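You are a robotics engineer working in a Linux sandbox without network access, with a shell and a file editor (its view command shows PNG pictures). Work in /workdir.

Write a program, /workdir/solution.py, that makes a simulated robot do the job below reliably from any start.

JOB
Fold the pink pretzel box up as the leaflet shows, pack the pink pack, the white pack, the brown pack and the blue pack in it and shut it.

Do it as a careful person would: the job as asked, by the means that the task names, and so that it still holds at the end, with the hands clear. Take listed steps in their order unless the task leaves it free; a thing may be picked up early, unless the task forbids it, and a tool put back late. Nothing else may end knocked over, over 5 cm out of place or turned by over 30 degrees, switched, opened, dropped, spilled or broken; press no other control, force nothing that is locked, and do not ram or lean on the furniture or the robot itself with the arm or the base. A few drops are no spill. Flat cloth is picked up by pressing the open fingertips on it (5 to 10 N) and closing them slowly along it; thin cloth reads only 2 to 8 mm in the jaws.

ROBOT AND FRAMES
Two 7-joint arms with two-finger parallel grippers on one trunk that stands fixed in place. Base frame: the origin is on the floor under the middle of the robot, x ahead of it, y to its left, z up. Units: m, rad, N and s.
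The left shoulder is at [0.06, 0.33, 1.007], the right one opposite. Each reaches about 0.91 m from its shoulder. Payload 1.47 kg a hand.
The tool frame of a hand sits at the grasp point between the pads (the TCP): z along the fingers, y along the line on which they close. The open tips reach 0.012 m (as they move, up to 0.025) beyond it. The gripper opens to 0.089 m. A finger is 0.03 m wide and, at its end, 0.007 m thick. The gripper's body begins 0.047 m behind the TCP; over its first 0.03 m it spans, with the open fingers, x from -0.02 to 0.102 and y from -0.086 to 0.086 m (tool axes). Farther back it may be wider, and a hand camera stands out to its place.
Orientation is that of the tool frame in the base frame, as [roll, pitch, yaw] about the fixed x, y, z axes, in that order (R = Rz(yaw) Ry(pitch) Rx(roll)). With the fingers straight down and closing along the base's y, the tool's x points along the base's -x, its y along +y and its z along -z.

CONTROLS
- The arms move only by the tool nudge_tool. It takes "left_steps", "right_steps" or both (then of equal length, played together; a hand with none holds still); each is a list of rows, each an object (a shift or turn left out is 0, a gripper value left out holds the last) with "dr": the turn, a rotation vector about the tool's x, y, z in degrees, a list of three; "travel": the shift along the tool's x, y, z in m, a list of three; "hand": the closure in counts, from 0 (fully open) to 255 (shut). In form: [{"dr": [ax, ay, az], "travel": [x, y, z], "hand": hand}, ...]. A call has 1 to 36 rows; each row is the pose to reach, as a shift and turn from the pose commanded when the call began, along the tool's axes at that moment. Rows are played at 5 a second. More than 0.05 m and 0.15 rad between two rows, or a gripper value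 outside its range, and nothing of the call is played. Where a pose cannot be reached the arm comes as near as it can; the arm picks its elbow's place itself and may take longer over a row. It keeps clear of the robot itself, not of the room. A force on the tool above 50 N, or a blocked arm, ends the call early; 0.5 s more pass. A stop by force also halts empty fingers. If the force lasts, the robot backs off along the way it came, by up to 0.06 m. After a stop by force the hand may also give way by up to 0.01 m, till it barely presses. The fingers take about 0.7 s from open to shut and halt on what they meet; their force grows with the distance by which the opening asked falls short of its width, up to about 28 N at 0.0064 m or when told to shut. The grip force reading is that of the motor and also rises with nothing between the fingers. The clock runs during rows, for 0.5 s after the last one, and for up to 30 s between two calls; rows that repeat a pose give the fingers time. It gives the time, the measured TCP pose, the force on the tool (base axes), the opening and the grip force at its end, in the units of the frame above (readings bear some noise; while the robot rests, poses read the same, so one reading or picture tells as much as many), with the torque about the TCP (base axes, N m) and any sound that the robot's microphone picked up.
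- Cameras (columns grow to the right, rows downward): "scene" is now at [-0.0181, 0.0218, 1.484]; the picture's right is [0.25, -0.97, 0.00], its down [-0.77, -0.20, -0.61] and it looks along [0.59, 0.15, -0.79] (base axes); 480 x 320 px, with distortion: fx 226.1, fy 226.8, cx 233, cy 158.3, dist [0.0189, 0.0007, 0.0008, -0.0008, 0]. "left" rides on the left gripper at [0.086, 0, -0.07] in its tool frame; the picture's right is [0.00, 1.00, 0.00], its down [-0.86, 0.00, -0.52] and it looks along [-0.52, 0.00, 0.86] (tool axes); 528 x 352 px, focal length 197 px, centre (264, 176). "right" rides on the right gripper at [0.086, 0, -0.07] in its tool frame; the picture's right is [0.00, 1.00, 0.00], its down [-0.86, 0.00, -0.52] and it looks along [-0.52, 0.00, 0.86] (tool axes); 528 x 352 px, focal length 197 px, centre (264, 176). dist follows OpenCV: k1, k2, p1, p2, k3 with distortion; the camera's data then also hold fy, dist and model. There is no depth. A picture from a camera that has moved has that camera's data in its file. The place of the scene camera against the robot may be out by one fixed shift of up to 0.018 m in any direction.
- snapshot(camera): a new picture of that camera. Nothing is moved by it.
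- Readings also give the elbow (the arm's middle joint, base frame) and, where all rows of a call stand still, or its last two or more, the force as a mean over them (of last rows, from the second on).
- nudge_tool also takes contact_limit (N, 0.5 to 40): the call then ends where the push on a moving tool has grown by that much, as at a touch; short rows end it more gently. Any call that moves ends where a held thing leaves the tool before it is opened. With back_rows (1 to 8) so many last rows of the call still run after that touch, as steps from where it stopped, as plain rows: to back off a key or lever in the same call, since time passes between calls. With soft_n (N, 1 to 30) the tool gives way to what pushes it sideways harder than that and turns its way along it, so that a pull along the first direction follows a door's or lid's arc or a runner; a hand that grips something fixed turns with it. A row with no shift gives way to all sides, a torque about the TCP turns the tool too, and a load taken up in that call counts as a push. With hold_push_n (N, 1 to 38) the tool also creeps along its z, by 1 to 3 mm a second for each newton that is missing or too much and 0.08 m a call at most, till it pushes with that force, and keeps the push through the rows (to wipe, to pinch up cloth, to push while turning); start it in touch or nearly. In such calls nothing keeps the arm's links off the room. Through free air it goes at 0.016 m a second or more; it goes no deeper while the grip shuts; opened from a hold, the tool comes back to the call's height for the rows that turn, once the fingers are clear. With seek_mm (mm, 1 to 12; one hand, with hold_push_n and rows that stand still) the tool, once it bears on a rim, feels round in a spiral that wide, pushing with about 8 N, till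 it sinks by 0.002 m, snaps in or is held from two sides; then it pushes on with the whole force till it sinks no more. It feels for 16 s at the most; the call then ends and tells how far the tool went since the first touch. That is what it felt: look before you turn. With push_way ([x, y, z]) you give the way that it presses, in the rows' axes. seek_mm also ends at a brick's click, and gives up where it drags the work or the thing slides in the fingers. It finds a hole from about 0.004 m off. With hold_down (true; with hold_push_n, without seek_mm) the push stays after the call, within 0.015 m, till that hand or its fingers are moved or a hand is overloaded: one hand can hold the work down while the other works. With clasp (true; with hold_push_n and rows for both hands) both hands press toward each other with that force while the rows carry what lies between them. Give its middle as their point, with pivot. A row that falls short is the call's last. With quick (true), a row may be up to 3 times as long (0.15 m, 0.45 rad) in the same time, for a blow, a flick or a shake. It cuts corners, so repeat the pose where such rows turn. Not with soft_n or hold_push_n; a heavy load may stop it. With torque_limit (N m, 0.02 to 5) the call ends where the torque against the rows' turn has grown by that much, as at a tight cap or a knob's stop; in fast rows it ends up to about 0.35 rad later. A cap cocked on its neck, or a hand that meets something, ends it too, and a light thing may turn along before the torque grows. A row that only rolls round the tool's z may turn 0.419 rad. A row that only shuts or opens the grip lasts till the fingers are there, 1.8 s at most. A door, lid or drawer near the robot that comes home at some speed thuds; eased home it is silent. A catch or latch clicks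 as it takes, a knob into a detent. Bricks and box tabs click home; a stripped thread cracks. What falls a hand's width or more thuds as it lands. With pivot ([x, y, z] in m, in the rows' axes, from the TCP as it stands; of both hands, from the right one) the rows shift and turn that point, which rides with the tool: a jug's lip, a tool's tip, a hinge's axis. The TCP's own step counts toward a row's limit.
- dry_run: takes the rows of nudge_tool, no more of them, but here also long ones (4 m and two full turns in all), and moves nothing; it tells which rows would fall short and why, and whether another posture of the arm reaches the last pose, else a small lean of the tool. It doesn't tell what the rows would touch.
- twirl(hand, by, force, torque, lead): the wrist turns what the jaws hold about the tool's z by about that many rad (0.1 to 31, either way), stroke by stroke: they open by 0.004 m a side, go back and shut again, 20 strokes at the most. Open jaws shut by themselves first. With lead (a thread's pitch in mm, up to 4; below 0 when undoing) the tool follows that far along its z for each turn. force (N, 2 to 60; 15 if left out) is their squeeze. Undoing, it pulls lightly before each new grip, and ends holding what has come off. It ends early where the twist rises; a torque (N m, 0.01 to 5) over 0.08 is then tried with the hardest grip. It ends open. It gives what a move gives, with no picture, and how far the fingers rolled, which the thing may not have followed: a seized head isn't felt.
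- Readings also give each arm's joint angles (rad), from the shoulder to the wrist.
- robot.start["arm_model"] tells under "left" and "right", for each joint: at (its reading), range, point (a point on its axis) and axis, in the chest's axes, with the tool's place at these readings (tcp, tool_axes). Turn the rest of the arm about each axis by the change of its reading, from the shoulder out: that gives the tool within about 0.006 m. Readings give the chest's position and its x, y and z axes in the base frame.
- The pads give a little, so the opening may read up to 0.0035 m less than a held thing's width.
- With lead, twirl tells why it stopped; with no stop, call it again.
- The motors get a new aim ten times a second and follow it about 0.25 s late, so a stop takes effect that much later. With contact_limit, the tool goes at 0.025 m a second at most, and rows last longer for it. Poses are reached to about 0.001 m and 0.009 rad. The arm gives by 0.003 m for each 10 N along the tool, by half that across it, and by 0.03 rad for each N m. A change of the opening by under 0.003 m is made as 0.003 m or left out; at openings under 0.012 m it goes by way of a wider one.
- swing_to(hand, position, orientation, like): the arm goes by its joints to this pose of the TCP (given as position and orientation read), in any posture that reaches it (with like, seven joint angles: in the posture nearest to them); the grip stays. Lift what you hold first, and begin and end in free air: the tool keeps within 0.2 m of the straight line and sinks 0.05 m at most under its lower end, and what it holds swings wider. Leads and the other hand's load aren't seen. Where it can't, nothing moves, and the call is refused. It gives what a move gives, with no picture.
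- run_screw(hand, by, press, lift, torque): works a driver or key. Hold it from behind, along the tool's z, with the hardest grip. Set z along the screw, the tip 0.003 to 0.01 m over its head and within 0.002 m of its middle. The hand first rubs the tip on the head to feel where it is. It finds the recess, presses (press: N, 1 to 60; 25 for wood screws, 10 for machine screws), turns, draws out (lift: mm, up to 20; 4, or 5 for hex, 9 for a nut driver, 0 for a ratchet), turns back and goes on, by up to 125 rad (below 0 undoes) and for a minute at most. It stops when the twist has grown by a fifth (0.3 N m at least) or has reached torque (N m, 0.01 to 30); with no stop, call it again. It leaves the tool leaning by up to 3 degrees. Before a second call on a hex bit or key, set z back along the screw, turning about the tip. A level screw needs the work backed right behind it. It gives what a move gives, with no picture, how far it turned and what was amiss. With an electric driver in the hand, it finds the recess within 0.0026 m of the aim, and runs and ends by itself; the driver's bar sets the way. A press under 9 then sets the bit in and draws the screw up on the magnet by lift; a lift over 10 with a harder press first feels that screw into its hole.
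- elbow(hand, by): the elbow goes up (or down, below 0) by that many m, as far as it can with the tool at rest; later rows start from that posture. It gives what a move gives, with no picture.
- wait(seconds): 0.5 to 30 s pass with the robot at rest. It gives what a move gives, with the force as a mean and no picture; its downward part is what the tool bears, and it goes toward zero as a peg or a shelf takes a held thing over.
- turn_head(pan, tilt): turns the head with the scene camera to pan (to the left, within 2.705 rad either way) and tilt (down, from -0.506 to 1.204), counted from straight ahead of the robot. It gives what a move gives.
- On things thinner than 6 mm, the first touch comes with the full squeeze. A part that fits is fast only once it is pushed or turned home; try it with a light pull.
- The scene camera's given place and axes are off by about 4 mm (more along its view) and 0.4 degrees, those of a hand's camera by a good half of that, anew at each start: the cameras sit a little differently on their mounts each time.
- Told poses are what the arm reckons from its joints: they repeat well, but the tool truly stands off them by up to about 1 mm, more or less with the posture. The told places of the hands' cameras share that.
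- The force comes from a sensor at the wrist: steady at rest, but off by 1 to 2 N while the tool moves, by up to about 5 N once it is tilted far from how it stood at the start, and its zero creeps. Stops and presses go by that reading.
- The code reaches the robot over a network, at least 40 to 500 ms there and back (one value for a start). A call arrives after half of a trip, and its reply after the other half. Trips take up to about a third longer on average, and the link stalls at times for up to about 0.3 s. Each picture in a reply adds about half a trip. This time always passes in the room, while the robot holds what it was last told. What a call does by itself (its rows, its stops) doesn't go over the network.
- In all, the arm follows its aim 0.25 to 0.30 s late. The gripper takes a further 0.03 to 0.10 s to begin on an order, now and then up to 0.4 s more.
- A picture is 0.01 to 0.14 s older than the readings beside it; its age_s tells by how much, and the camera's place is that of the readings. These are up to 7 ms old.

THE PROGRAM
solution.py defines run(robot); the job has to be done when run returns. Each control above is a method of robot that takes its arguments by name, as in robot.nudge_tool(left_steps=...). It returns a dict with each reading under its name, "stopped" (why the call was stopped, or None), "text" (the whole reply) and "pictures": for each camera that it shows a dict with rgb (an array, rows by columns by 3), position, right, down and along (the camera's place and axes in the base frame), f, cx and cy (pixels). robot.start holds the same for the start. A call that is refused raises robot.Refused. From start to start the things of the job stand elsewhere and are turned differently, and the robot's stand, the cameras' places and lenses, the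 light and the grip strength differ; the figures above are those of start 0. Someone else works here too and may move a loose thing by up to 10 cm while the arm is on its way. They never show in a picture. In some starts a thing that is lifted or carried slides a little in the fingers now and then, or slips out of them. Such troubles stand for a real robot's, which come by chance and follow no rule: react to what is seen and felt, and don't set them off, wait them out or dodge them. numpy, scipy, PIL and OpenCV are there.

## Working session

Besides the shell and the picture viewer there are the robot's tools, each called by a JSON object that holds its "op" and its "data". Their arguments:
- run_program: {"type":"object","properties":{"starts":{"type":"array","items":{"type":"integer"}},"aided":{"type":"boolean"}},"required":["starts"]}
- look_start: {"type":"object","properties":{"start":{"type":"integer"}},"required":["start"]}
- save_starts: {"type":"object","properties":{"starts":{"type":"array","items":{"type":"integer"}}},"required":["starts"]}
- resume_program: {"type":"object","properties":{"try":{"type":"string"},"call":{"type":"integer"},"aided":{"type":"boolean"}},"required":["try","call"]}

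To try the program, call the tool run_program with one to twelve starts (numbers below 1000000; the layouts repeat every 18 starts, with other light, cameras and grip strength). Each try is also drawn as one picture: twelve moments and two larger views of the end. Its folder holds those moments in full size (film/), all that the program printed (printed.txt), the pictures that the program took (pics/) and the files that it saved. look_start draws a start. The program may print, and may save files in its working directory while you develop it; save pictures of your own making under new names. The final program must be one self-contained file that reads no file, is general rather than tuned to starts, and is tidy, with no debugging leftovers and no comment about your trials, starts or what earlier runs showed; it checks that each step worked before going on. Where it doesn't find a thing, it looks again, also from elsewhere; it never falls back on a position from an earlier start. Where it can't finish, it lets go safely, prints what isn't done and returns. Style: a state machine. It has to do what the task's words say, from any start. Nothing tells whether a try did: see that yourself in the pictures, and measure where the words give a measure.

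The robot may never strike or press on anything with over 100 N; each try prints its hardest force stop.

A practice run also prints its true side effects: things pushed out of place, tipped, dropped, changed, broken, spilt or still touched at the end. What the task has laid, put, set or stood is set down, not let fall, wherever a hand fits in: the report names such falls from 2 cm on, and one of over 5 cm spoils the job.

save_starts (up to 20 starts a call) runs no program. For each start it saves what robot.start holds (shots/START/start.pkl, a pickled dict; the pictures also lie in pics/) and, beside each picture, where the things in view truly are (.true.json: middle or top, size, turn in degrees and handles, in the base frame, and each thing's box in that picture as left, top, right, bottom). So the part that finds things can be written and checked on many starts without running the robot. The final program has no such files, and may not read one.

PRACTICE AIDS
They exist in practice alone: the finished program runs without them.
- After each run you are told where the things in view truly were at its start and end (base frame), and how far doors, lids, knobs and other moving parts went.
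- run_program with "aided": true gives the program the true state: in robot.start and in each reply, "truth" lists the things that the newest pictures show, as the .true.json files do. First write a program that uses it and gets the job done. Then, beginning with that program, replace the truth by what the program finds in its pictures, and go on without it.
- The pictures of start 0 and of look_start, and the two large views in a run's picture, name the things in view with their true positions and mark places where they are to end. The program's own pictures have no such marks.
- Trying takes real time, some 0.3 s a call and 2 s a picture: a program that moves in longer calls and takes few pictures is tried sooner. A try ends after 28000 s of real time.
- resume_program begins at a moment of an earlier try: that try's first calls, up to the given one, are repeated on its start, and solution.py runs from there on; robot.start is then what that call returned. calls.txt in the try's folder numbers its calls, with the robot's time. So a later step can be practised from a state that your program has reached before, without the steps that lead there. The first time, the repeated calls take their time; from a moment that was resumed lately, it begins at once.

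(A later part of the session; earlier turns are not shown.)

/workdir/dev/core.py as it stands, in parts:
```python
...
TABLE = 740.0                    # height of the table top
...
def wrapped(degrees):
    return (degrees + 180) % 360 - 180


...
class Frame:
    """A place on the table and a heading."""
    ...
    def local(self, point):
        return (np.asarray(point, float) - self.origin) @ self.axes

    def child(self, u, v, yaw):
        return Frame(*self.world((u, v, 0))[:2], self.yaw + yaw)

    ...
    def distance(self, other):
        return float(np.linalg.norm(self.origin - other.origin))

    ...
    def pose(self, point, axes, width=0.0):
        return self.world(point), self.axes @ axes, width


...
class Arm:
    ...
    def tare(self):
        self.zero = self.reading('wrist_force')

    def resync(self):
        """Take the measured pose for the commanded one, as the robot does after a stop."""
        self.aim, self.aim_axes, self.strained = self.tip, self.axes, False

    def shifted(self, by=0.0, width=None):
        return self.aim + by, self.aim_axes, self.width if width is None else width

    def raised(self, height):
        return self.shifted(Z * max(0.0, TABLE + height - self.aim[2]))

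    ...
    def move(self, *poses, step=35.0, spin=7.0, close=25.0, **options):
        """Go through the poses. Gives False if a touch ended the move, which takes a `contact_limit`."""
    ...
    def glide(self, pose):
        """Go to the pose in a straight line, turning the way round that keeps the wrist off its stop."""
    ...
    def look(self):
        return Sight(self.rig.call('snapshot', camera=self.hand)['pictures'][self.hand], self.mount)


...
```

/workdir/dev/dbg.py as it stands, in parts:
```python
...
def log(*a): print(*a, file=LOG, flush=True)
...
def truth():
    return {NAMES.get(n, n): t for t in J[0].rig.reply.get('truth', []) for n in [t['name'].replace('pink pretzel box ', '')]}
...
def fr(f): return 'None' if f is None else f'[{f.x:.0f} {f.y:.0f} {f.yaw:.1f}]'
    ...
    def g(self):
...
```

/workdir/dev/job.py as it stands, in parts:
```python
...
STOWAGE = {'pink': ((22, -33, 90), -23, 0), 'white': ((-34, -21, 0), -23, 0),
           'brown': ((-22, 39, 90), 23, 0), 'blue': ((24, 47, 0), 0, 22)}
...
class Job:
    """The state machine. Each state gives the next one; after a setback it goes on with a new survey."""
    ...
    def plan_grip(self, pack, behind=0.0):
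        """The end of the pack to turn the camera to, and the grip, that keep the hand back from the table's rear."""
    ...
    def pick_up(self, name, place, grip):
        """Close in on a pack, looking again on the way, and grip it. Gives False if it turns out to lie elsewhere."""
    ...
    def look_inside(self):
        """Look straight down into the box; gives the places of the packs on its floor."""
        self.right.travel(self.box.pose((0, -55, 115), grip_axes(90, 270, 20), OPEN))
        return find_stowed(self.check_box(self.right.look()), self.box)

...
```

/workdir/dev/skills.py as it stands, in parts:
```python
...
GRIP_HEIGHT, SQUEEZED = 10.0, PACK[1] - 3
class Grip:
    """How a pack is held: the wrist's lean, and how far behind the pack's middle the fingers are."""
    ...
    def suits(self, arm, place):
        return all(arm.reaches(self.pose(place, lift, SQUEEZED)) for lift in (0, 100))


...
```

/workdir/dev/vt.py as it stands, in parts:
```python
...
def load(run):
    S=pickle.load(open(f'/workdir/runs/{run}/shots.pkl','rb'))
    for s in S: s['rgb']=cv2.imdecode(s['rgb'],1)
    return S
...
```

```bash
cd /workdir && cat dev/dbg.py; cat dev/mk.sh; cat dev/lg.sh; cat /tmp/x.py; dev/lg.sh 069_start6 355
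```

```text
# ================================================================ debugging wrapper (not in the final program)
import pickle, traceback, sys, time
np.set_printoptions(suppress=True, precision=1, linewidth=200)
TEXTS = open('texts.txt', 'w'); LOG = open('log.txt', 'w'); SEEN = {}; SHOTS = []; J = [None]; CALLS = [0]
NAMES = {'left side': 'near side', 'right side': 'far side', 'lid flap': 'flap', 'left lid wing': 'near wing', 'right lid wing': 'far wing',
         **{f'{a} {e} ear': f'{b} {e} ear' for a, b in (('left', 'near'), ('right', 'far')) for e in ENDS}}
def log(*a): print(*a, file=LOG, flush=True)
def short(n): return ''.join(w[0] for w in n.split()) if ' ' in n else n[:2]
def truth():
    return {NAMES.get(n, n): t for t in J[0].rig.reply.get('truth', []) for n in [t['name'].replace('pink pretzel box ', '')]}
def true_pose():
    T = truth()
    if 'pink pretzel box' not in T: return None
    t = T['pink pretzel box']; A = [(0, 0)]; B = [t['centre'][:2]]
    for n, uv in (('back wall', (0, WALL)), ('front wall', (0, -WALL)), ('far side', (SIDE, 0)), ('near side', (-SIDE, 0))):
        if n in T: A.append(uv); B.append(T[n]['pivot'][:2])
    A = np.array(A, float) @ (1, 1j); B = np.array(B) * 1000 @ (1, 1j)
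    r = np.vdot(A - A.mean(), B - B.mean()); r = r / abs(r) if len(A) > 2 else np.exp(1j * math.radians(t['yaw'])); c = B.mean() - r * A.mean()
    return Frame(c.real, c.imag, math.degrees(np.angle(r)))
def changes():
    out = []
    for n, t in truth().items():
        if 'now' in t and n in PANELS and abs(t['now'] - SEEN.get(n, 0)) > 2.5: SEEN[n] = t['now']; out.append(f"{short(n)}={t['now']:.0f}")
    return ' '.join(out)
def fr(f): return 'None' if f is None else f'[{f.x:.0f} {f.y:.0f} {f.yaw:.1f}]'
_call = Rig.call
def call(self, control, **a):
    CALLS[0] += 1
    if control in ('nudge_tool', 'swing_to'): who = sys._getframe(2).f_code.co_name + '<' + sys._getframe(3).f_code.co_name
    try: r = _call(self, control, **a)
    except Setback as e: CALLS[0] -= 1; log('   REFUSED', str(e)[:150]); raise
    print(f'#{CALLS[0]}', control, ' | '.join(l for l in r.get('text', '').splitlines() if not re.match(r'(left|right)_|chest|head|time_s|\w+ joints allow', l))[:700], file=TEXTS, flush=True)
    if control in ('nudge_tool', 'swing_to'):
        arm = self.left if 'left_steps' in a or a.get('hand') == 'left' else self.right; b = J[0].box
        log(f"   #{CALLS[0]} t{r['time_s']:.0f} {arm.hand[0]} {who} {b.local(arm.tip)} F{arm.force @ b.axes} w{arm.opening:.1f}", changes(), (r['stopped'] or '')[:90], r.get('heard') or '')
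        r.pop('heard', None)
    return r
Rig.call = call
_look = Arm.look
def look(self):
    s = _look(self); p = self.rig.reply['pictures'][self.hand]; s.index = len(SHOTS)
    SHOTS.append(dict({k: v for k, v in p.items() if k != 'rgb'}, rgb=cv2.imencode('.png', np.asarray(p['rgb'], np.uint8))[1], hand=self.hand, mount=self.mount.copy(),
                      truth=self.rig.reply.get('truth'), box=(J[0].box.x, J[0].box.y, J[0].box.yaw, dict(J[0].box.angles)), call=CALLS[0]))
    return s
Arm.look = look
_fit = fit_box
def fit_box(box, sights, loose=(), *a, **k):
    b = _fit(box, sights, loose, *a, **k); t = true_pose(); T = truth()
    log('  FIT', [s.index for s in sights], fr(b), [int(n) for n in getattr(b, 'agreement', ())], 'err', '' if not (b and t) else f'{t.local(b.origin)[:2]} {b.yaw - t.yaw:.1f}',
        ' '.join(f"{short(n)}={b.angles[n]:.0f}" + (f"({T[n]['now']:.0f})" if n in T else '') for n in loose) if b else fr(t), changes())
    return b
_read = read_fold
def read_fold(box, sights, name):
    b = _read(box, sights, name); T = truth(); log('  READ', [s.index for s in sights], name, b.angles[name], T[name]['now'] if name in T else ''); return b
_refine = refine_pack
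def refine_pack(sight, box, name, place):
    p = _refine(sight, box, name, place); ts = [Frame(t['centre'][0] * 1000, t['centre'][1] * 1000, t['yaw'] + 90) for n, t in truth().items() if n.endswith('pack')]
    t = min(ts, key=(p or place).distance) if ts else None; log('  PACK', name, sight.index, 'guess', fr(place), 'seen', fr(p), 'true', fr(t)); return p
_stowed = find_stowed
def find_stowed(sight, box):
    ps = _stowed(sight, box); loc = lambda p: f'[{box.local(p.origin)[0]:.0f} {box.local(p.origin)[1]:.0f} {(p.yaw - box.yaw + 45) % 180 - 45:.0f}]'
    ts = [Frame(t['centre'][0] * 1000, t['centre'][1] * 1000, t['yaw'] + 90) for n, t in truth().items() if n.endswith('pack')]
    log('  STOWED', sight.index, *map(loc, ps), 'true', *[loc(t) for t in ts if t.distance(box) < 110]); return ps
def staged(name):
    f = getattr(Job, name)
    def g(self):
        j = self; log(f"STATE {name} #{CALLS[0]} t{self.rig.reply['time_s']:.0f}")
        pickle.dump(dict(todo=j.todo, to_stow=j.to_stow, box=(j.box.x, j.box.y, j.box.yaw, j.box.angles), table=j.table and vars(j.table), packs={n: (p.x, p.y, p.yaw) for n, p in j.packs.items()},
                         hold=[k for k, v in globals().items() if isinstance(v, Hold) and v is j.hold], calibrated=j.calibrated, state=name, model={k: j.rig.robot.start[k] for k in ('arm_model', 'chest position')},
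                         arms=[(a.aim, a.aim_axes, a.width, a.zero, a.mount, a.strained) for a in (j.left, j.right)]), open(f'state_{CALLS[0]}_{name}.pkl', 'wb'))
        if name in STOP_AT: return None
        try: out = f(self)
        except Setback as e: 
            log('SETBACK', name, e); FAILS.append(1)
            if len(FAILS) > MAX_FAILS: print('ABORT', name, e); return None
            raise
        if name == 'survey': log('  table', j.table.edge, j.table.left_end, {n: fr(p) for n, p in j.packs.items()}, j.left.mount, j.right.mount)
        return out
    g.__name__ = name; setattr(Job, name, g)
FAILS = []; STOP_AT = (); MAX_FAILS = 2; RESUME = None
for n in ('survey', 'clear', 'align', *STEPS): staged(n)
def run(robot):
    s = RESUME and pickle.loads(RESUME)
    if s: robot.start.update(s['model']); CALLS[0] = RESUME_CALL
    j = J[0] = Job(robot)
    if s:
        j.todo, j.to_stow, j.box, j.calibrated = s['todo'], s['to_stow'], Box(*s['box']), s['calibrated']
        if s['table']: j.table = Table.__new__(Table); vars(j.table).update(s['table'])
        j.packs = {n: Frame(*p) for n, p in s['packs'].items()}; j.hold = globals()[s['hold'][0]] if s['hold'] else None
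        for a, v in zip((j.left, j.right), s['arms']): a.aim, a.aim_axes, a.width, a.zero, a.mount, a.strained = v
        first = [getattr(j, s['state'])]; survey = j.survey
        def entry():
            if first: return first.pop()()
            return survey()
        entry.__name__ = 'survey'; j.survey = entry
    try: j.run()
    except Exception: log(traceback.format_exc()); print(traceback.format_exc()[-400:])
    pickle.dump(SHOTS, open('shots.pkl', 'wb')); log('END', j.rig.reply['time_s'], j.todo)
#!/bin/bash
# mk.sh final | mk.sh ["extra python"] [state pickle]
cd /workdir; cat dev/core.py dev/eyes.py dev/skills.py dev/job.py > solution.py
if [ "$1" != final ]; then cat dev/dbg.py >> solution.py; printf '%s\n' "$1" >> solution.py
  if [ -n "$2" ]; then python3 -c "import sys,re;f=sys.argv[1];print('RESUME =',open(f,'rb').read());print('RESUME_CALL =',re.search(r'state_(\d+)',f).group(1))" $2 >> solution.py; fi
fi
python3 -c "import ast;ast.parse(open('solution.py').read())"
#!/bin/bash
# lg.sh RUN [from-call [to-call]] : summary, or every line between two calls
f=/workdir/runs/$1/log.txt
if [ -z "$2" ]; then grep -E "^(STATE|SETBACK|END|[A-Za-z]*Error)|None" $f | awk '/^STATE/{printf "%s%s ", $2, $3; next}{print "\n" $0}' | cut -c1-900; echo
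else awk -v a=$2 -v b=${3:-99999} '{if(match($0,/#[0-9]+/))n=substr($0,RSTART+1,RLENGTH-1)+0} n>=a&&n<=b' $f | grep -vE "travel<|withdraw<" | sed -E 's/ +/ /g; s/\[ /[/g; s/stopped in row/STOP/; s/the force on the tool changed.*//' | cut -c1-200; fi
def tp(self, name):
    t = truth()[name + ' pack']; return Frame(t['centre'][0] * 1000, t['centre'][1] * 1000, t['yaw'] + 90), t['centre'][2] * 1000 - TABLE
def views(self, name):
    self.look_inside(); p, z = tp(self, name)
    log('TRUE', name, len(SHOTS) - 1, self.box.local(p.origin)[:2], round(z), round(wrapped(p.yaw - self.box.yaw)), np.array(truth()[name + ' pack']['size']) * 1000)
def regrip(self, name):
    arm = self.right; p, z = tp(self, name); p = Frame(p.x, p.y, self.box.yaw + (p.yaw - self.box.yaw + 45) % 180 - 45); g = Grip()
    arm.travel(g.pose(p, 65, 66)); arm.tare(); arm.move(g.pose(p, max(z - 14, 2), 66), step=8, contact_limit=4)
    arm.move(arm.shifted(width=SQUEEZED), arm.shifted(width=SQUEEZED), close=8); log('GRIP', arm.opening, arm.height)
    arm.move(arm.raised(85), step=20)
    return abs(arm.opening - 52) < 2.5
def down(self, name):
    arm = self.right; goal = self.box.child(*STOWAGE[name][0]); g = Grip()
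    arm.glide(g.pose(goal, 75, SQUEEZED)); arm.tare(); arm.move(g.pose(goal, 3, SQUEEZED), step=8, contact_limit=4)
    arm.move(arm.shifted(width=60), arm.shifted(width=60), arm.shifted(Z * 30, 60), step=12)
def drop(self, lane, v):
    arm = self.right; g = Grip(); at = lambda v, w: g.pose(self.box.child(lane, v, 90), 62, w)
    arm.glide(at(v - 105, SQUEEZED)); arm.carrying = False
    arm.move(at(v - 70, SQUEEZED), at(v - 35, SQUEEZED), at(v, 58), at(v + 35, 58), step=45); arm.resync()
def fill(self):
    self.look_inside()
    for name, lane, vs in (('pink', 10, (-100, -85, -70)), ('white', -22, (-90, -65)), ('brown', 0, (-85, -25)), ('blue', 0, (-75, -10))):
        place, grip = self.plan_grip(self.packs[name], 0)
        while not self.pick_up(name, place, grip): place, grip = self.plan_grip(self.packs[name], 0)
        self.right.move(self.right.raised(76))
        for v in vs:
            log('DROP', name, lane, v); drop(self, lane, v); views(self, name)
            if not regrip(self, name): return
            down(self, name); views(self, name)
            if v != vs[-1] and not regrip(self, name): return
        if name == 'blue': return
        if regrip(self, name): down(self, name)
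        push_pack(self.right, self.box.child(*STOWAGE[name][0]), STOWAGE[name][1]); views(self, name)
Job.fill = fill
MAX_FAILS = -1
Job.let_go = lambda self: sys.exit(pickle.dump(SHOTS, open('shots.pkl', 'wb')))
 #356 t602 r look_inside<fill [-0.3 -55.1 114.7] F[-0. -0.1 0. ] w0.0 wt=86 iw=94 fw=90 ffe=90 nfe=90 fs=89 ns=90 fl=87 fw=90 
 FIT [0] [434 -19 17.9] [86, 86] err [1.3 -0.5] 0.1 fl=92(87) fbe=88(90) fw=89(90) nbe=91 nw=90 
 STOWED 0 true
 #359 t608 r pick_up<fill [-197.5 -420.4 110.3] F[-0.3 -0.1 0. ] w88.7 nw=90 nbe=90 
 PACK pink 1 guess [375 -480 -90.0] seen [375 -482 -90.0] true [374 -482 270.0]
 #362 t611 r pick_up<fill [-197.6 -422.3 50.6] F[-0.4 -0.7 0.2] w63.5 
 PACK pink 2 guess [375 -482 -90.0] seen [376 -482 -90.0] true [374 -482 270.0]
 #364 t612 r take_pack<pick_up [-197. -423. 30.8] F[-0.5 -0.6 0.4] w63.5 
 #365 t614 r take_pack<pick_up [-196.9 -422.6 9.9] F[0. -0.2 -0.3] w63.5 
 #366 t615 r take_pack<pick_up [-197.2 -423.4 13.3] F[0.1 0.2 -0.5] w52.1 
 #367 t616 r fill<entry [-197.7 -422.4 76.1] F[-0. 0.3 -0.7] w52.1 
DROP pink 10 -100
 #368 t622 r glide<drop [10.3 -205. 71.5] F[0.2 0. -0.2] w52.1 
 #369 t623 r drop<fill [9.8 -65.5 70.1] F[0. -0.2 0.1] w58.0 
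 #371 t626 r look_inside<views [0.4 -54.8 115.1] F[0.3 0.1 -0.5] w58.0 
 FIT [3] [434 -18 18.1] [75, 80] err [0.9 -0.5] -0.0 fl=92(86) fbe=87(90) fw=89(90) nbe=90 nw=90 
 STOWED 3 true
TRUE pink 3 [6.1 -130.1] 10 82 [52. 74. 21.]
 #374 t628 r regrip<fill [5.8 -130.2 110.5] F[-0. 0.2 -0.2] w88.7 
 #376 t632 r regrip<fill [6.1 -129.9 11.9] F[0.2 -0.1 0.6] w66.0 
 #377 t634 r regrip<fill [6. -129.9 15.5] F[0.3 0.1 0.4] w52.1 
GRIP 52.1 12.229463660781903
 #378 t635 r regrip<fill [5.7 -130.5 85. ] F[0. 0. 0.3] w52.1 
 #379 t636 r glide<down [21.7 -33.9 84.9] F[0.5 0.2 0.3] w52.1 
 #380 t640 r down<fill [22.3 -32.7 13.3] F[0. 0. -0.1] w52.1 
 #381 t642 r down<fill [21.8 -33. 41.7] F[-0.5 0.2 -0.1] w60.1 
 #383 t644 r look_inside<views [0.3 -55.7 115.5] F[-0.1 0.1 0.4] w60.1 
 FIT [4] [434 -18 18.0] [74, 74] err [0.8 -0.3] -0.1 fl=92(86) fbe=90(90) fw=89(90) nbe=91 nw=90 
 STOWED 4 [22 -32 90] true [21 -33 90]
TRUE pink 4 [21.2 -33.1] 12 90 [52. 74. 21.]
 #386 t647 r regrip<fill [21.7 -33.1 109.9] F[-0.5 0.1 -0.1] w88.7 
 #388 t652 r regrip<fill [21.3 -33.1 12.3] F[-0.2 0.2 0. ] w66.0 
 #389 t653 r regrip<fill [21.2 -33. 15.4] F[0.2 0.2 -0.3] w52.1 
GRIP 52.1 12.129601484045793
 #390 t655 r regrip<fill [21.3 -33.6 85.1] F[-0.1 0.4 -1.1] w52.1 
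DROP pink 10 -85
 #391 t656 r glide<drop [9.5 -189.6 71.9] F[-0.6 0.4 -1. ] w52.1 
 #392 t658 r drop<fill [9.6 -50.6 70.2] F[0.3 -0.3 -0.4] w58.0 
 #394 t660 r look_inside<views [-0.4 -55.4 115. ] F[0.5 0.4 -0.6] w58.0 
 FIT [5] [435 -15 19.2] [70, 75] err [0.9 -0. ] 0.3 fl=92(86) fbe=88 fw=89(90) nbe=91(90) nw=90 
 STOWED 5 true
TRUE pink 5 [14.1 -136.6] 10 90 [52. 74. 21.]
 #397 t664 r regrip<fill [13.9 -136.4 109.7] F[0.1 0.3 -0.4] w88.7 
 #399 t668 r regrip<fill [14.5 -136.3 12.4] F[0.3 0.1 0. ] w66.0 
 #400 t670 r regrip<fill [14.1 -136.3 15.7] F[0.2 0.3 -0.3] w52.1 
GRIP 52.1 12.429601484045747
 #401 t671 r regrip<fill [14.1 -136.7 85.4] F[0.2 0. -1. ] w52.1 
 #402 t672 r glide<down [22.4 -33.1 85.8] F[0.3 0.1 -0.4] w52.1 
 #403 t676 r down<fill [22.1 -33. 13.3] F[0.1 0.3 0.3] w52.1 
 #404 t678 r down<fill [21.7 -33.1 41.4] F[-0.2 0.1 0.3] w60.1 
 #406 t680 r look_inside<views [-0.6 -54.9 115.2] F[-0.1 0.3 0. ] w60.1 
 FIT [6] [435 -15 19.3] [82, 82] err [0.7 -0.4] 0.4 fl=92(86) fbe=88(90) fw=89(90) nbe=91 nw=90 
 STOWED 6 [22 -32 90] true [22 -33 90]
TRUE pink 6 [21.6 -32.9] 12 90 [52. 74. 21.]
 #409 t683 r regrip<fill [22.2 -32.6 110.3] F[0. 0.1 0. ] w88.7 
 #411 t687 r regrip<fill [21.4 -33. 11.6] F[-0.2 -0. 0.2] w66.0 
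 #412 t689 r regrip<fill [21.4 -33.2 15.5] F[0.1 0.4 0.3] w52.1 
GRIP 52.1 12.229319451884521
 #413 t690 r regrip<fill [21.4 -33.1 84.8] F[0.2 0.2 -0.2] w52.1 
DROP pink 10 -70
 #414 t692 r glide<drop [10.3 -175.2 72.4] F[-0.2 0.2 0.2] w52.1 
 #415 t694 r drop<fill [10.8 -35.2 70.4] F[-0.1 0.1 0.9] w58.0 
 #417 t696 r look_inside<views [-0.3 -54.7 115. ] F[0.2 0.5 0.4] w58.0 
 FIT [7] [435 -15 19.2] [71, 86] err [1. -0.3] 0.3 fl=92(86) fbe=87(90) fw=89(90) nbe=91 nw=90 
 STOWED 7 true [2 -108 90]
TRUE pink 7 [1.6 -107.7] 38 90 [52. 74. 21.]
 #420 t699 r regrip<fill [1.9 -107.5 110.6] F[-0.4 0.4 0. ] w88.7 
 #422 t703 r regrip<fill [1.4 -108.2 34.5] F[0.2 0. 0. ] w66.0 
 #423 t704 r regrip<fill [1.4 -108. 37.2] F[0.3 0.1 -0.4] w52.1 
GRIP 52.1 33.92960148404586
 #424 t706 r regrip<fill [1.6 -107.8 85.3] F[0.1 0.1 -0.9] w52.1 
 #425 t707 r glide<down [22. -32.8 84.3] F[-0.2 -0. -0.5] w52.1 
 #426 t709 r down<fill [22. -32.7 56.7] F[0.1 -0.3 1.4] w52.1 li=3 STOP 5 (right hand): 
 #427 t711 r down<fill [22. -33.1 84.3] F[0.4 0.1 0. ] w60.1 
 #429 t713 r look_inside<views [0.2 -54.7 115.4] F[0.9 0.3 0. ] w60.1 
 FIT [8] None [] err [419 49 20.8] 
```

```bash
cd /workdir && cat dev/v.py; cat dev/vt.py; dev/lg.sh 068_start10 354 | grep -E "PACK|STOWED|SETBACK|STATE|table|left the tool|thud" | cut -c1-220 | head -70
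```

```text
import sys
exec(open('/workdir/dev/vt.py').read())
A=load(sys.argv[1]); ims=[A[int(i)]['rgb'][...,::-1] for i in sys.argv[2:]]
while len(ims)%3: ims.append(ims[0]*0)
cv2.imwrite('/tmp/a.png',np.vstack([np.hstack(ims[i:i+3]) for i in range(0,len(ims),3)]))
import pickle,time,json
exec(open('/workdir/dev/core.py').read()); exec(open('/workdir/dev/eyes.py').read())
np.set_printoptions(precision=2,suppress=True,linewidth=150)
def true_box(T):
    P='pink pretzel box'; A=[(0,0)]; B=[T[P]['centre'][:2]]
    for n,uv in (('lid',(0,224.6)),('lid flap',(0,330.5)),('back wall',(0,114.1)),('front wall',(0,-114.1)),('wall top',(0,-143.5)),('left side',(-110.5,0)),('right side',(110.5,0))):
        if P+' '+n in T and abs(T[P+' '+n]['centre'][2]-.741)<.0015: A.append(uv); B.append(T[P+' '+n]['centre'][:2])
    A=np.array(A,float)@(1,1j); B=np.array(B)*1000@(1,1j)
    r=np.vdot(A-A.mean(),B-B.mean()); r=r/abs(r) if len(A)>1 else np.exp(1j*math.radians(T[P]['yaw'])); c=B.mean()-r*A.mean()
    return Box(c.real,c.imag,math.degrees(np.angle(r)))
def draw(s,pic,box,scale=2):
    im=cv2.resize(np.asarray(pic['rgb'],np.uint8)[...,::-1],None,fx=scale,fy=scale,interpolation=cv2.INTER_CUBIC)
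    for c,_ in box.faces().values():
        cv2.polylines(im,[np.round(np.clip((s.project(c)+.5)*scale-.5,-4000,4000)*16).astype(np.int32)],True,(0,255,0),1,cv2.LINE_AA,4)
    return im
NAMES = {'left side': 'near side', 'right side': 'far side', 'lid flap': 'flap', 'left lid wing': 'near wing', 'right lid wing': 'far wing',
         **{f'{a} {e} ear': f'{b} {e} ear' for a, b in (('left', 'near'), ('right', 'far')) for e in ENDS}}
def load(run):
    S=pickle.load(open(f'/workdir/runs/{run}/shots.pkl','rb'))
    for s in S: s['rgb']=cv2.imdecode(s['rgb'],1)
    return S
def tbox(s):
    T={NAMES.get(n,n):t for t in s['truth'] for n in [t['name'].replace('pink pretzel box ','')]}
    if 'pink pretzel box' not in T: return None
    t=T['pink pretzel box']; A=[(0,0)]; B=[t['centre'][:2]]
    for n, uv in (('back wall', (0, WALL)), ('front wall', (0, -WALL)), ('far side', (SIDE, 0)), ('near side', (-SIDE, 0))):
        if n in T: A.append(uv); B.append(T[n]['pivot'][:2])
    A = np.array(A, float) @ (1, 1j); B = np.array(B) * 1000 @ (1, 1j)
    r = np.vdot(A - A.mean(), B - B.mean()); r = r / abs(r) if len(A) > 2 else np.exp(1j * math.radians(t['yaw'])); c = B.mean() - r * A.mean()
    return Box(c.real, c.imag, math.degrees(np.angle(r)), {**s['box'][3], **{n:t['now'] for n,t in T.items() if n in PANELS}})
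 PACK white 0 guess [540 -495 0.0] seen [540 -495 0.0] true [541 -495 1.0]
 PACK white 1 guess [540 -495 0.0] seen [540 -495 2.0] true [541 -495 1.0]
 PACK white 5 guess [656 -275 23.0] seen [654 -278 23.0] true [656 -275 23.0]
 PACK white 6 guess [656 -275 23.0] seen None true [656 -275 23.0]
 PACK pink 7 guess [495 -260 0.0] seen [494 -259 -2.0] true [494 -260 -1.0]
 PACK pink 8 guess [494 -259 -2.0] seen [493 -260 -2.0] true [494 -260 -1.0]
 STOWED 9 true
 PACK brown 11 guess [500 -380 -90.0] seen [499 -377 -90.0] true [499 -378 89.0]
 PACK brown 12 guess [499 -377 -90.0] seen [499 -377 -90.0] true [499 -378 89.0]
 #406 t762 r glide<carry_pack [-100.5 -194.8 76.1] F[-0.1 -0.2 -0.1] w48.8 STOP 13 (right hand): the held thing left the tool; the commanded pose is now th 
STATE survey #412 t772
SETBACK survey the box or a pack was not found
STATE survey #432 t802
SETBACK survey the box or a pack was not found
STATE survey #448 t827
SETBACK survey the box or a pack was not found
```

```bash
cd /workdir && python3 dev/v.py 068_start10 2 3 13 14 15 16; ls runs | tail -20
```

```text
059_start7
060_start0
060_start1
060_start3
060_start5
061_start3
062_start3
063_start0
063_start1
063_start3
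063_start5
064_start3
065_start1
066_start3
067_start1
067_start10
067_start11
067_start6
068_start10
069_start6
```

View /tmp/a.png

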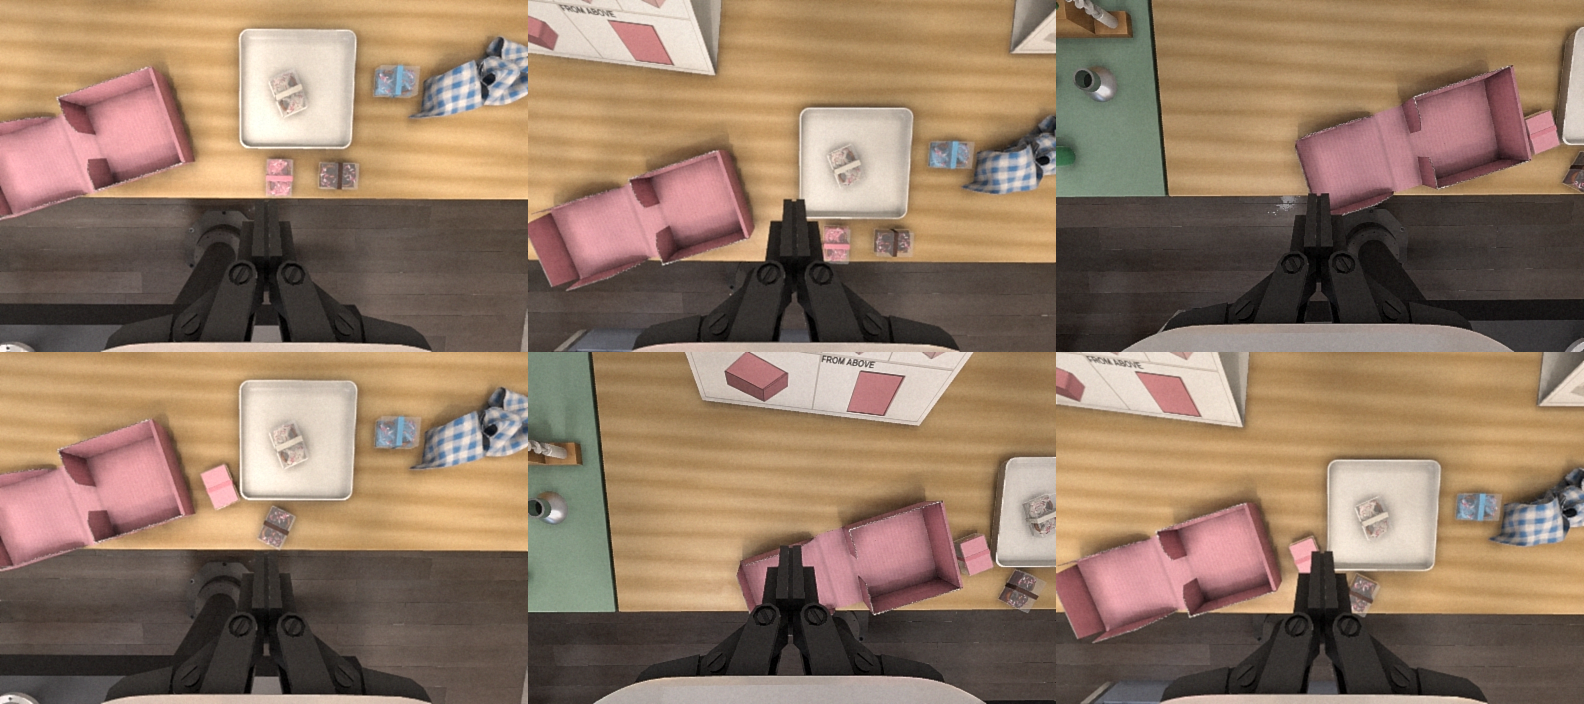

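```bash
cd /workdir && python3 - <<'E'
exec(open('dev/vt.py').read())
A=load('068_start10')
for t in A[14]['truth']:
    if 'pretzel' not in t['name']: print({k:v for k,v in t.items() if k not in('box',)})
im=[]
for i,(x,y) in ((14,(250,120)),(16,(250,170)),(5,None or (264,150)),(6,(264,150))):
    r=A[i]['rgb'][...,::-1]
    im.append(cv2.resize(r[y-90:y+90,x-110:x+110],None,fx=2,fy=2,interpolation=cv2.INTER_CUBIC) if i>6 else cv2.resize(r,(540,360))[:, 50:490])
cv2.imwrite('/tmp/a.png',np.vstack([np.hstack(im[:2]),np.hstack(im[2:])]))
E
ls runs/*/shots.pkl | wc -l; ls runs/067_start1 | grep state; ls runs/067_start11 | grep fill; ls runs/063_start3 runs/066_start3 runs/059_start7| grep fill
```

```text
{'name': 'pink pack', 'centre': [0.576, -0.143, 0.75], 'size': [0.052, 0.074, 0.021], 'yaw': -68.0, 'tilt': 180, 'foot_top_z': [0.74, 0.761]}
{'name': 'white pack', 'centre': [0.656, -0.275, 0.754], 'size': [0.052, 0.074, 0.021], 'yaw': -67.0, 'tilt': 0, 'foot_top_z': [0.744, 0.765]}
{'name': 'brown pack', 'centre': [0.497, -0.253, 0.75], 'size': [0.052, 0.074, 0.021], 'yaw': 65.0, 'tilt': 0, 'foot_top_z': [0.74, 0.761]}
{'name': 'blue pack', 'centre': [0.68, -0.481, 0.75], 'size': [0.052, 0.074, 0.021], 'yaw': 179.0, 'tilt': 0, 'foot_top_z': [0.74, 0.761]}
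37
state_0_survey.pkl
state_106_fold_sides.pkl
state_147_fold_ears.pkl
state_18_clear.pkl
state_199_raise_front.pkl
state_207_lock_front.pkl
state_259_align.pkl
state_271_raise_back.pkl
state_30_clear.pkl
state_315_fold_wings.pkl
state_377_fill.pkl
state_43_align.pkl
state_43_clear.pkl
state_445_clear.pkl
state_457_align.pkl
state_457_clear.pkl
state_458_fill.pkl
state_479_shut.pkl
state_350_fill.pkl
state_432_fill.pkl
state_452_fill.pkl
state_472_fill.pkl
state_336_fill.pkl
state_317_fill.pkl
state_398_fill.pkl
```

View /tmp/a.png

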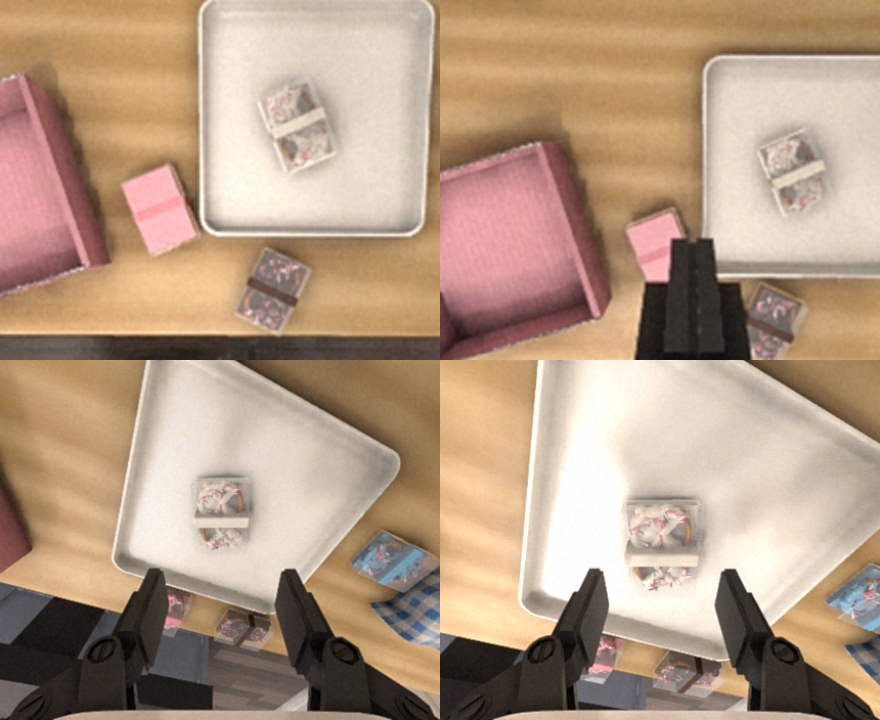

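```bash
cd /workdir && cat > /tmp/x.py <<'E'
RNG = np.random.default_rng(SEED)
def tp(self, name):
    t = truth().get(name + ' pack')
    if not t: return None, 0, 0
    return Frame(t['centre'][0] * 1000, t['centre'][1] * 1000, t['yaw'] + 90), t['centre'][2] * 1000 - TABLE, t['tilt']
def regrip(self, name, at):
    arm = self.right; g = Grip()
    arm.move(g.pose(at, 100, 64)); arm.look(); p, z, tilt = tp(self, name); log('TRUE', name, len(SHOTS) - 1, fr(p), round(z), tilt)
    p = Frame(p.x, p.y, at.yaw + (p.yaw - at.yaw + 90) % 180 - 90)
    arm.glide(g.pose(Frame(p.x + RNG.normal(0, 3), p.y + RNG.normal(0, 3), p.yaw + RNG.normal(0, 3)), 45, 64)); arm.look()
    arm.move(g.pose(p, 35, 66)); arm.tare(); arm.move(g.pose(p, 0, 66), step=6, contact_limit=4)
    arm.move(arm.shifted(width=SQUEEZED), arm.shifted(width=SQUEEZED), close=8); log('GRIP', arm.opening, arm.height)
    arm.move(arm.raised(48), step=20)
    return abs(arm.opening - 52) < 2.5
def fill(self):
    arm = self.right; g = Grip(); cx, cy = self.table.edge + 210, self.table.left_end - 900
    for name in STOWAGE:
        place, grip = self.plan_grip(self.packs[name], 0)
        while not self.pick_up(name, place, grip): place, grip = self.plan_grip(self.packs[name], 0)
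        arm.carrying = False; arm.move(arm.raised(48), step=20)
        for k in range(3):
            while True:
                du, dv = RNG.uniform(-125, 125, 2)
                at = Frame(cx + du, cy + dv, RNG.uniform(-70, 100))
                if (max(abs(du), abs(dv)) > 70 or k == 0) and g.suits(arm, at) and self.box.local(at.origin)[1] < -170 and all(at.distance(p) > 100 for n, p in self.packs.items() if n != name): break
            arm.glide(g.pose(at, 38, SQUEEZED)); arm.look(); arm.move(arm.shifted(width=64), arm.shifted(width=64), close=20); arm.resync()
            log('DROP', name, round(du), round(dv), fr(at))
            if not regrip(self, name, at): return
        del self.packs[name]
        at = self.box.child({'pink': 20, 'white': -20, 'brown': 0, 'blue': 0}[name], {'pink': -35, 'white': 38, 'brown': -5, 'blue': RNG.uniform(-45, 45)}[name], 90)
        arm.move(arm.raised(95)); arm.glide(g.pose(at, 85, SQUEEZED)); arm.move(g.pose(at, 62, SQUEEZED)); arm.look(); arm.move(arm.shifted(width=64), arm.shifted(width=64), close=20); arm.resync()
        self.look_inside(); p, z, tilt = tp(self, name); log('TRUE', name, len(SHOTS) - 1, self.box.local(p.origin)[:2], round(wrapped(p.yaw - self.box.yaw)), round(z), tilt)
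        arm.move(g.pose(at, 100, 64)); arm.look(); arm.move(g.pose(at, 55, 64)); arm.look()
Job.fill = fill
MAX_FAILS = -1
E
(echo "SEED=1"; cat /tmp/x.py) > /tmp/x1.py; dev/mk.sh "$(cat /tmp/x1.py)" runs/067_start6/state_355_fill.pkl
```

```text
(no output)
```

{"op": "resume_program", "data": {"try": "067_start6", "call": 355, "aided": true}}

```text
start 6: the program ran to its end; ended at 698 s after 86 calls; force stops 0; side effects: wb pack white is still touched; picture: runs/070_start6/film.png
truly, at the start (base frame, m): pink pretzel box middle [0.459, 0.251, 0.741], turned 15.0 degrees; pink pack middle [0.372, 0.011, 0.75], turned -150.0 degrees; pink pretzel box inside top [0.459, 0.252, 0.742], turned 15.0 degrees; white pack middle [0.387, -0.109, 0.75], turned -71.0 degrees; brown pack middle [0.482, -0.025, 0.75], turned -97.0 degrees; blue pack middle [0.652, -0.03, 0.75], turned 96.0 degrees; pink pretzel box back wall middle [0.43, 0.362, 0.741], turned to -0.0 degrees (shut 90.0, open 0.0); pink pretzel box right side middle [0.566, 0.279, 0.741], turned to -0.0 degrees (shut 90.0, open 0.0); pink pretzel box left side middle [0.352, 0.223, 0.741], turned to -0.0 degrees (shut 90.0, open 0.0); pink pretzel box right back ear middle [0.537, 0.389, 0.741], turned to 0.0 degrees (shut 90.0, open 0.0); pink pretzel box left back ear middle [0.324, 0.333, 0.741], turned to 0.0 degrees (shut 90.0, open 0.0); pink pretzel box front wall middle [0.488, 0.141, 0.741], turned to -0.0 degrees (shut 90.0, open 0.0); pink pretzel box wall top middle [0.496, 0.112, 0.741], turned to -0.0 degrees (shut 90.0, open 0.0); pink pretzel box right front ear middle [0.595, 0.169, 0.741], turned to -0.0 degrees (shut 90.0, open 0.0); pink pretzel box left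 front ear middle [0.381, 0.113, 0.741], turned to -0.0 degrees (shut 90.0, open 0.0); pink pretzel box lid middle [0.402, 0.469, 0.741], turned to 0.0 degrees (shut 90.0, open 0.0)
truly, at the end (base frame, m): pink pretzel box middle [0.433, -0.019, 0.741], turned 18.0 degrees; pink pack middle [0.462, -0.046, 0.752], turned 17.0 degrees; pink pretzel box inside top [0.432, -0.018, 0.742], turned 18.0 degrees; white pack middle [0.43, -0.272, 0.803], turned 172.0 degrees; brown pack middle [0.35, -0.356, 0.75], turned -89.0 degrees; blue pack middle [0.375, -0.619, 0.75], turned 89.0 degrees; white tray middle [0.513, -0.288, 0.75], turned -91.0 degrees; pink pretzel box lid flap middle [0.338, 0.275, 0.766], turned to 86.6 degrees (shut 90.0, open 0.0); pink pretzel box left front ear middle [0.407, -0.116, 0.768], turned to 89.6 degrees (shut 90.0, open 0.0); pink pretzel box wall top middle [0.459, -0.1, 0.795], turned to 85.6 degrees (shut 90.0, open 0.0); pink pretzel box right lid wing middle [0.439, 0.223, 0.763], turned to 89.7 degrees (shut 90.0, open 0.0); pink pretzel box inner wall middle [0.458, -0.097, 0.769], turned to 93.6 degrees (shut 90.0, open 0.0); pink pretzel box lid middle [0.364, 0.195, 0.742], turned to 0.6 degrees (shut 90.0, open 0.0); pink pretzel box left lid wing middle [0.287, 0.174, 0.763], turned to 89.8 degrees (shut 90.0, open 0.0); pink pretzel box left side middle [0.353, -0.045, 0.768], turned to 90.2 degrees (shut 90.0, open 0.0); pink pretzel box back wall middle [0.398, 0.09, 0.741], turned to 0.0 degrees (shut 90.0, open 0.0)
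truly, parts that move: pink pretzel box back wall turns from 90 (shut) to 0 (open) degrees: -0 at the start, -0 to -0 on the way, 0 at the end; pink pretzel box right side turns from 90 (shut) to 0 (open) degrees: -0 at the start, -0 to 89 on the way, 89 at the end; pink pretzel box left side turns from 90 (shut) to 0 (open) degrees: -0 at the start, -0 to 90.2 on the way, 90.2 at the end; pink pretzel box right back ear turns from 90 (shut) to 0 (open) degrees: 0 at the start, 0 to 90.5 on the way, 90.5 at the end; pink pretzel box left back ear turns from 90 (shut) to 0 (open) degrees: 0 at the start, 0 to 90.2 on the way, 90.2 at the end; pink pretzel box front wall turns from 90 (shut) to 0 (open) degrees: -0 at the start, -0 to 89.5 on the way, 89.5 at the end; pink pretzel box wall top turns from 90 (shut) to 0 (open) degrees: -0 at the start, -0 to 85.6 on the way, 85.6 at the end; pink pretzel box right front ear turns from 90 (shut) to 0 (open) degrees: -0 at the start, -0 to 89.6 on the way, 89.6 at the end
Not done: not every pack is in the box, the lid is not shut.
```

```bash
cd /workdir && dev/lg.sh 070_start6 355 | grep -E "TRUE|DROP|GRIP|SETBACK|Error|STOP|line" | cut -c1-160
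```

```text
DROP pink 3 113 [513 -183 -45.5]
TRUE pink 3 [516 -156 -52.0] 23 17
 #373 t619 r regrip<fill [35.9 -155.6 20.7] F[0.1 -0.3 0.5] w63.9 STOP 6 (right hand): 
GRIP 54.199999999999996 20.029628712071712
DROP pink 82 -23 [592 -319 23.4]
TRUE pink 6 [581 -316 25.0] 23 12
GRIP 53.3 9.829417719632602
DROP pink -43 72 [467 -224 -18.5]
TRUE pink 9 [462 -225 -24.0] 14 0
 #395 t644 r regrip<fill [-36.6 -204.1 20.1] F[0.1 -0.3 0.2] w65.1 STOP 6 (right hand): 
GRIP 52.1 19.629344550879296
TRUE pink 12 [18.5 -34.2] 89 12 0
DROP white -59 63 [451 -233 -22.3]
TRUE white 18 [455 -233 157.0] 14 0
GRIP 52.1 10.729401977570774
DROP white -96 31 [414 -265 62.0]
TRUE white 21 [431 -274 261.0] 23 18
GRIP 56.4 9.329376878638413
```

```bash
cd /workdir && dev/lg.sh 067_start10 354 | grep -E "PACK|STOWED|SETBACK|STATE|carry_pack|set_pack_down<|thud" | cut -c1-170 | head -60; grep -hiE "slid|slip" runs/06*/texts.txt | cut -c1-250 | head
```

```text
STATE fill #354 t693
 STOWED 55 true
 PACK pink 56 guess [495 -260 0.0] seen [494 -260 -2.0] true [494 -260 -1.0]
 PACK pink 57 guess [494 -260 -2.0] seen [493 -259 -2.0] true [494 -260 -1.0]
 #366 t714 r carry_pack<fill [-166.4 -237.9 76.4] F[-0.4 -0.2 -0.4] w52.0 
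 #367 t718 r glide<carry_pack [22.1 -32.1 76.3] F[-0.3 -0.1 0. ] w52.0 
 #369 t722 r set_pack_down<fill [22.1 -33.2 13.9] F[-0.3 0.2 -0.5] w52.0 
 #370 t724 r set_pack_down<fill [21.3 -32.8 42.5] F[-0.1 0.1 -0.2] w57.6 
 STOWED 59 [43 -32 90] true [44 -31 89]
 PACK white 60 guess [540 -495 0.0] seen [540 -495 0.0] true [541 -495 1.0]
 PACK white 61 guess [540 -495 0.0] seen [540 -495 2.0] true [541 -495 1.0]
 #386 t749 r carry_pack<fill [-193.7 -476.3 76.1] F[0.1 0.6 -0.5] w52.0 
 #387 t751 r glide<carry_pack [-107.2 -231.6 76.6] F[0.1 0.7 -0.3] w48.4 STOP 8 (right hand): the held thing left the tool; the commanded pose is now the 
SETBACK fill the right hand lost what it held
STATE survey #393 t760
STATE clear #401 t770
STATE align #401 t770
STATE fill #403 t773
 STOWED 65 [44 -31 90] true [45 -31 90]
 PACK white 66 guess [521 -280 0.0] seen [515 -280 0.0] true [525 -279 -1.0]
 PACK white 67 guess [515 -280 0.0] seen [512 -280 -2.0] true [525 -279 -1.0]
 PACK white 68 guess [512 -280 -2.0] seen [513 -279 -2.0] true [525 -279 -1.0]
 #417 t794 r carry_pack<fill [-153.1 -262.7 75.8] F[0.2 -0.1 0.1] w49.2 STOP 4 (right hand): the held thing left the tool; the commanded pose is now the 
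SETBACK fill the right hand lost what it held
STATE survey #422 t803
STATE clear #429 t810
STATE align #429 t810
STATE fill #431 t814
 STOWED 72 [44 -32 90] true [44 -31 89]
 PACK white 73 guess [514 -278 -10.0] seen [510 -276 -10.0] true [518 -277 -10.0]
 PACK white 74 guess [510 -276 -10.0] seen [508 -274 -8.0] true [518 -277 -10.0]
 PACK white 75 guess [508 -274 -8.0] seen [508 -274 -8.0] true [518 -277 -10.0]
 #445 t836 r carry_pack<fill [-157.7 -255.7 76. ] F[0. 0. -0.3] w52.4 
 #446 t839 r glide<carry_pack [-34.5 -20.3 76. ] F[0. 0. -0.3] w52.4 
 #448 t843 r set_pack_down<fill [-34. -21.2 13.7] F[0.1 -0.1 0.1] w52.4 
 #449 t845 r set_pack_down<fill [-34.3 -20.7 42.3] F[-0.1 -0.2 0.1] w58.0 
 STOWED 77 [-20 -43 0] [45 -32 90] true [44 -32 90] [-19 -43 1]
SETBACK fill the white pack is not in its place
```

```bash
cd /workdir && dev/lg.sh 068_start10 354 408 | tail -32 | cut -c1-190; grep -E "left the tool" runs/06*/texts.txt | cut -c1-330 | head -5
```

```text
 #370 t708 r lookouts<fill [1.2 -198.1 285.4] F[-0.2 0.3 0.4] w0.0 
 #372 t710 r lookouts<fill [-253.7 -307.1 285.6] F[0.2 0.5 0.5] w0.0 
TRUE [('pink pack', array([494., -260., 750.]), -1), ('white pack', array([656., -275., 754.]), 23), ('brown pack', array([499., -378., 750.]), 89), ('blue pack', array([680., -481., 750.]),
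 #374 t714 r closeup<fill [-14.9 -302.9 110.7] F[-0.2 0.1 0.3] w0.0 
 PACK white 5 guess [656 -275 23.0] seen [654 -278 23.0] true [656 -275 23.0]
 #377 t718 r closeup<fill [-14.8 -303. 109.8] F[-0.1 0. 0.4] w64.3 
 PACK white 6 guess [656 -275 23.0] seen None true [656 -275 23.0]
 #381 t722 r pick_up<drop [-163.8 -239.8 110.2] F[-0.2 0.1 0. ] w64.3 
 PACK pink 7 guess [495 -260 0.0] seen [494 -259 -2.0] true [494 -260 -1.0]
 #383 t724 r pick_up<drop [-164.5 -238.5 50.3] F[-0. 0.2 0.4] w64.3 
 PACK pink 8 guess [494 -259 -2.0] seen [493 -260 -2.0] true [494 -260 -1.0]
 #385 t726 r take_pack<pick_up [-165.7 -239.2 30.5] F[-0.2 0.2 0.1] w64.3 
 #386 t728 r take_pack<pick_up [-165.7 -239.1 10. ] F[-0. -0.1 0.3] w64.3 
 #387 t729 r take_pack<pick_up [-165.7 -239.3 13.3] F[-0.1 -0.1 0.2] w52.4 
 #388 t731 r carry_pack<drop [-166. -239.3 75.9] F[0.1 0.1 -0.2] w52.4 
 #389 t735 r glide<carry_pack [9.8 -104.8 76.3] F[0. 0. -0.3] w52.4 
 #390 t736 r drop<fill [9.9 -35.7 72.3] F[0.1 -0.3 0. ] w66.0 
 #392 t739 r look_inside<views [0.3 -54.5 115. ] F[-0.3 -0.1 0. ] w66.0 
 FIT [9] [579 18 17.5] [81, 82] err [0.4 -1.5] 0.4 fl=88(90) fbe=90 fw=92(92) nbe=92(94) nw=91 
 STOWED 9 true
 #395 t745 r views<fill [-55.6 0.1 115. ] F[-0.1 0.3 0. ] w88.8 
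TRUE [('pink pack', array([-52., -153., 10.]), 4), ('white pack', array([-15., -303., 14.]), 5), ('brown pack', array([-196., -354., 10.]), 71), ('blue pack', array([-54., -506., 10.]), 251)
 #397 t748 r pick_up<drop [-194.2 -354.7 110.2] F[-0.1 0. 0.2] w88.8 
 PACK brown 11 guess [500 -380 -90.0] seen [499 -377 -90.0] true [499 -378 89.0]
 #400 t752 r pick_up<drop [-195.1 -352.4 50.4] F[-0.1 0.3 -0.2] w64.0 
 PACK brown 12 guess [499 -377 -90.0] seen [499 -377 -90.0] true [499 -378 89.0]
 #402 t754 r take_pack<pick_up [-195.5 -352.3 30.2] F[-0. 0.3 0.2] w64.0 
 #403 t755 r take_pack<pick_up [-195.5 -352.3 10.2] F[-0.1 -0.2 -0.2] w64.0 
 #404 t757 r take_pack<pick_up [-195.6 -352.5 12.6] F[-0.2 -0.3 0. ] w52.0 
 #405 t759 r carry_pack<drop [-194.9 -352.8 75.9] F[0.1 -0.3 -0.4] w52.0 
 #406 t762 r glide<carry_pack [-100.5 -194.8 76.1] F[-0.1 -0.2 -0.1] w48.8 STOP 13 (right hand): the held thing left the tool; the commanded pose is now th 
 #407 t764 r open_up<let_go [-100.4 -194.6 65.7] F[-0. -0.1 0. ] w88.8 
runs/060_start1/texts.txt:#124 nudge_tool stopped in row 3 (left hand): the held thing left the tool; the commanded pose is now the measured one
runs/060_start3/texts.txt:#62 nudge_tool stopped in row 3 (left hand): the held thing left the tool; the commanded pose is now the measured one
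runs/063_start0/texts.txt:#227 nudge_tool stopped in row 6 (left hand): the held thing left the tool; the commanded pose is now the measured one
runs/063_start1/texts.txt:#223 nudge_tool stopped in row 6 (left hand): the held thing left the tool; the commanded pose is now the measured one
runs/063_start3/texts.txt:#22 nudge_tool stopped in row 2 (right hand): the held thing left the tool; the commanded pose is now the measured one
```

```bash
cd /workdir && python3 - <<'E'
s=open('/tmp/x.py').read()
s=s.replace("""    arm.move(arm.raised(48), step=20)
    return abs(arm.opening - 52) < 2.5""","""    ok = 49.8 < arm.opening < 62; g.hang = arm.height
    arm.move(arm.shifted(Z * 38), step=20); arm.look(); log('LIFTED', arm.opening, arm.force, tp(self, name)[1:])
    return ok""")
s=s.replace("arm.glide(g.pose(at, 38, SQUEEZED)); arm.look();","arm.glide(g.pose(at, arm.height - 10, SQUEEZED));")
open('/tmp/x.py','w').write(s)
E
(echo "SEED=2"; cat /tmp/x.py) > /tmp/x1.py; dev/mk.sh "$(cat /tmp/x1.py)" runs/067_start11/state_350_fill.pkl
```

```text
(no output)
```

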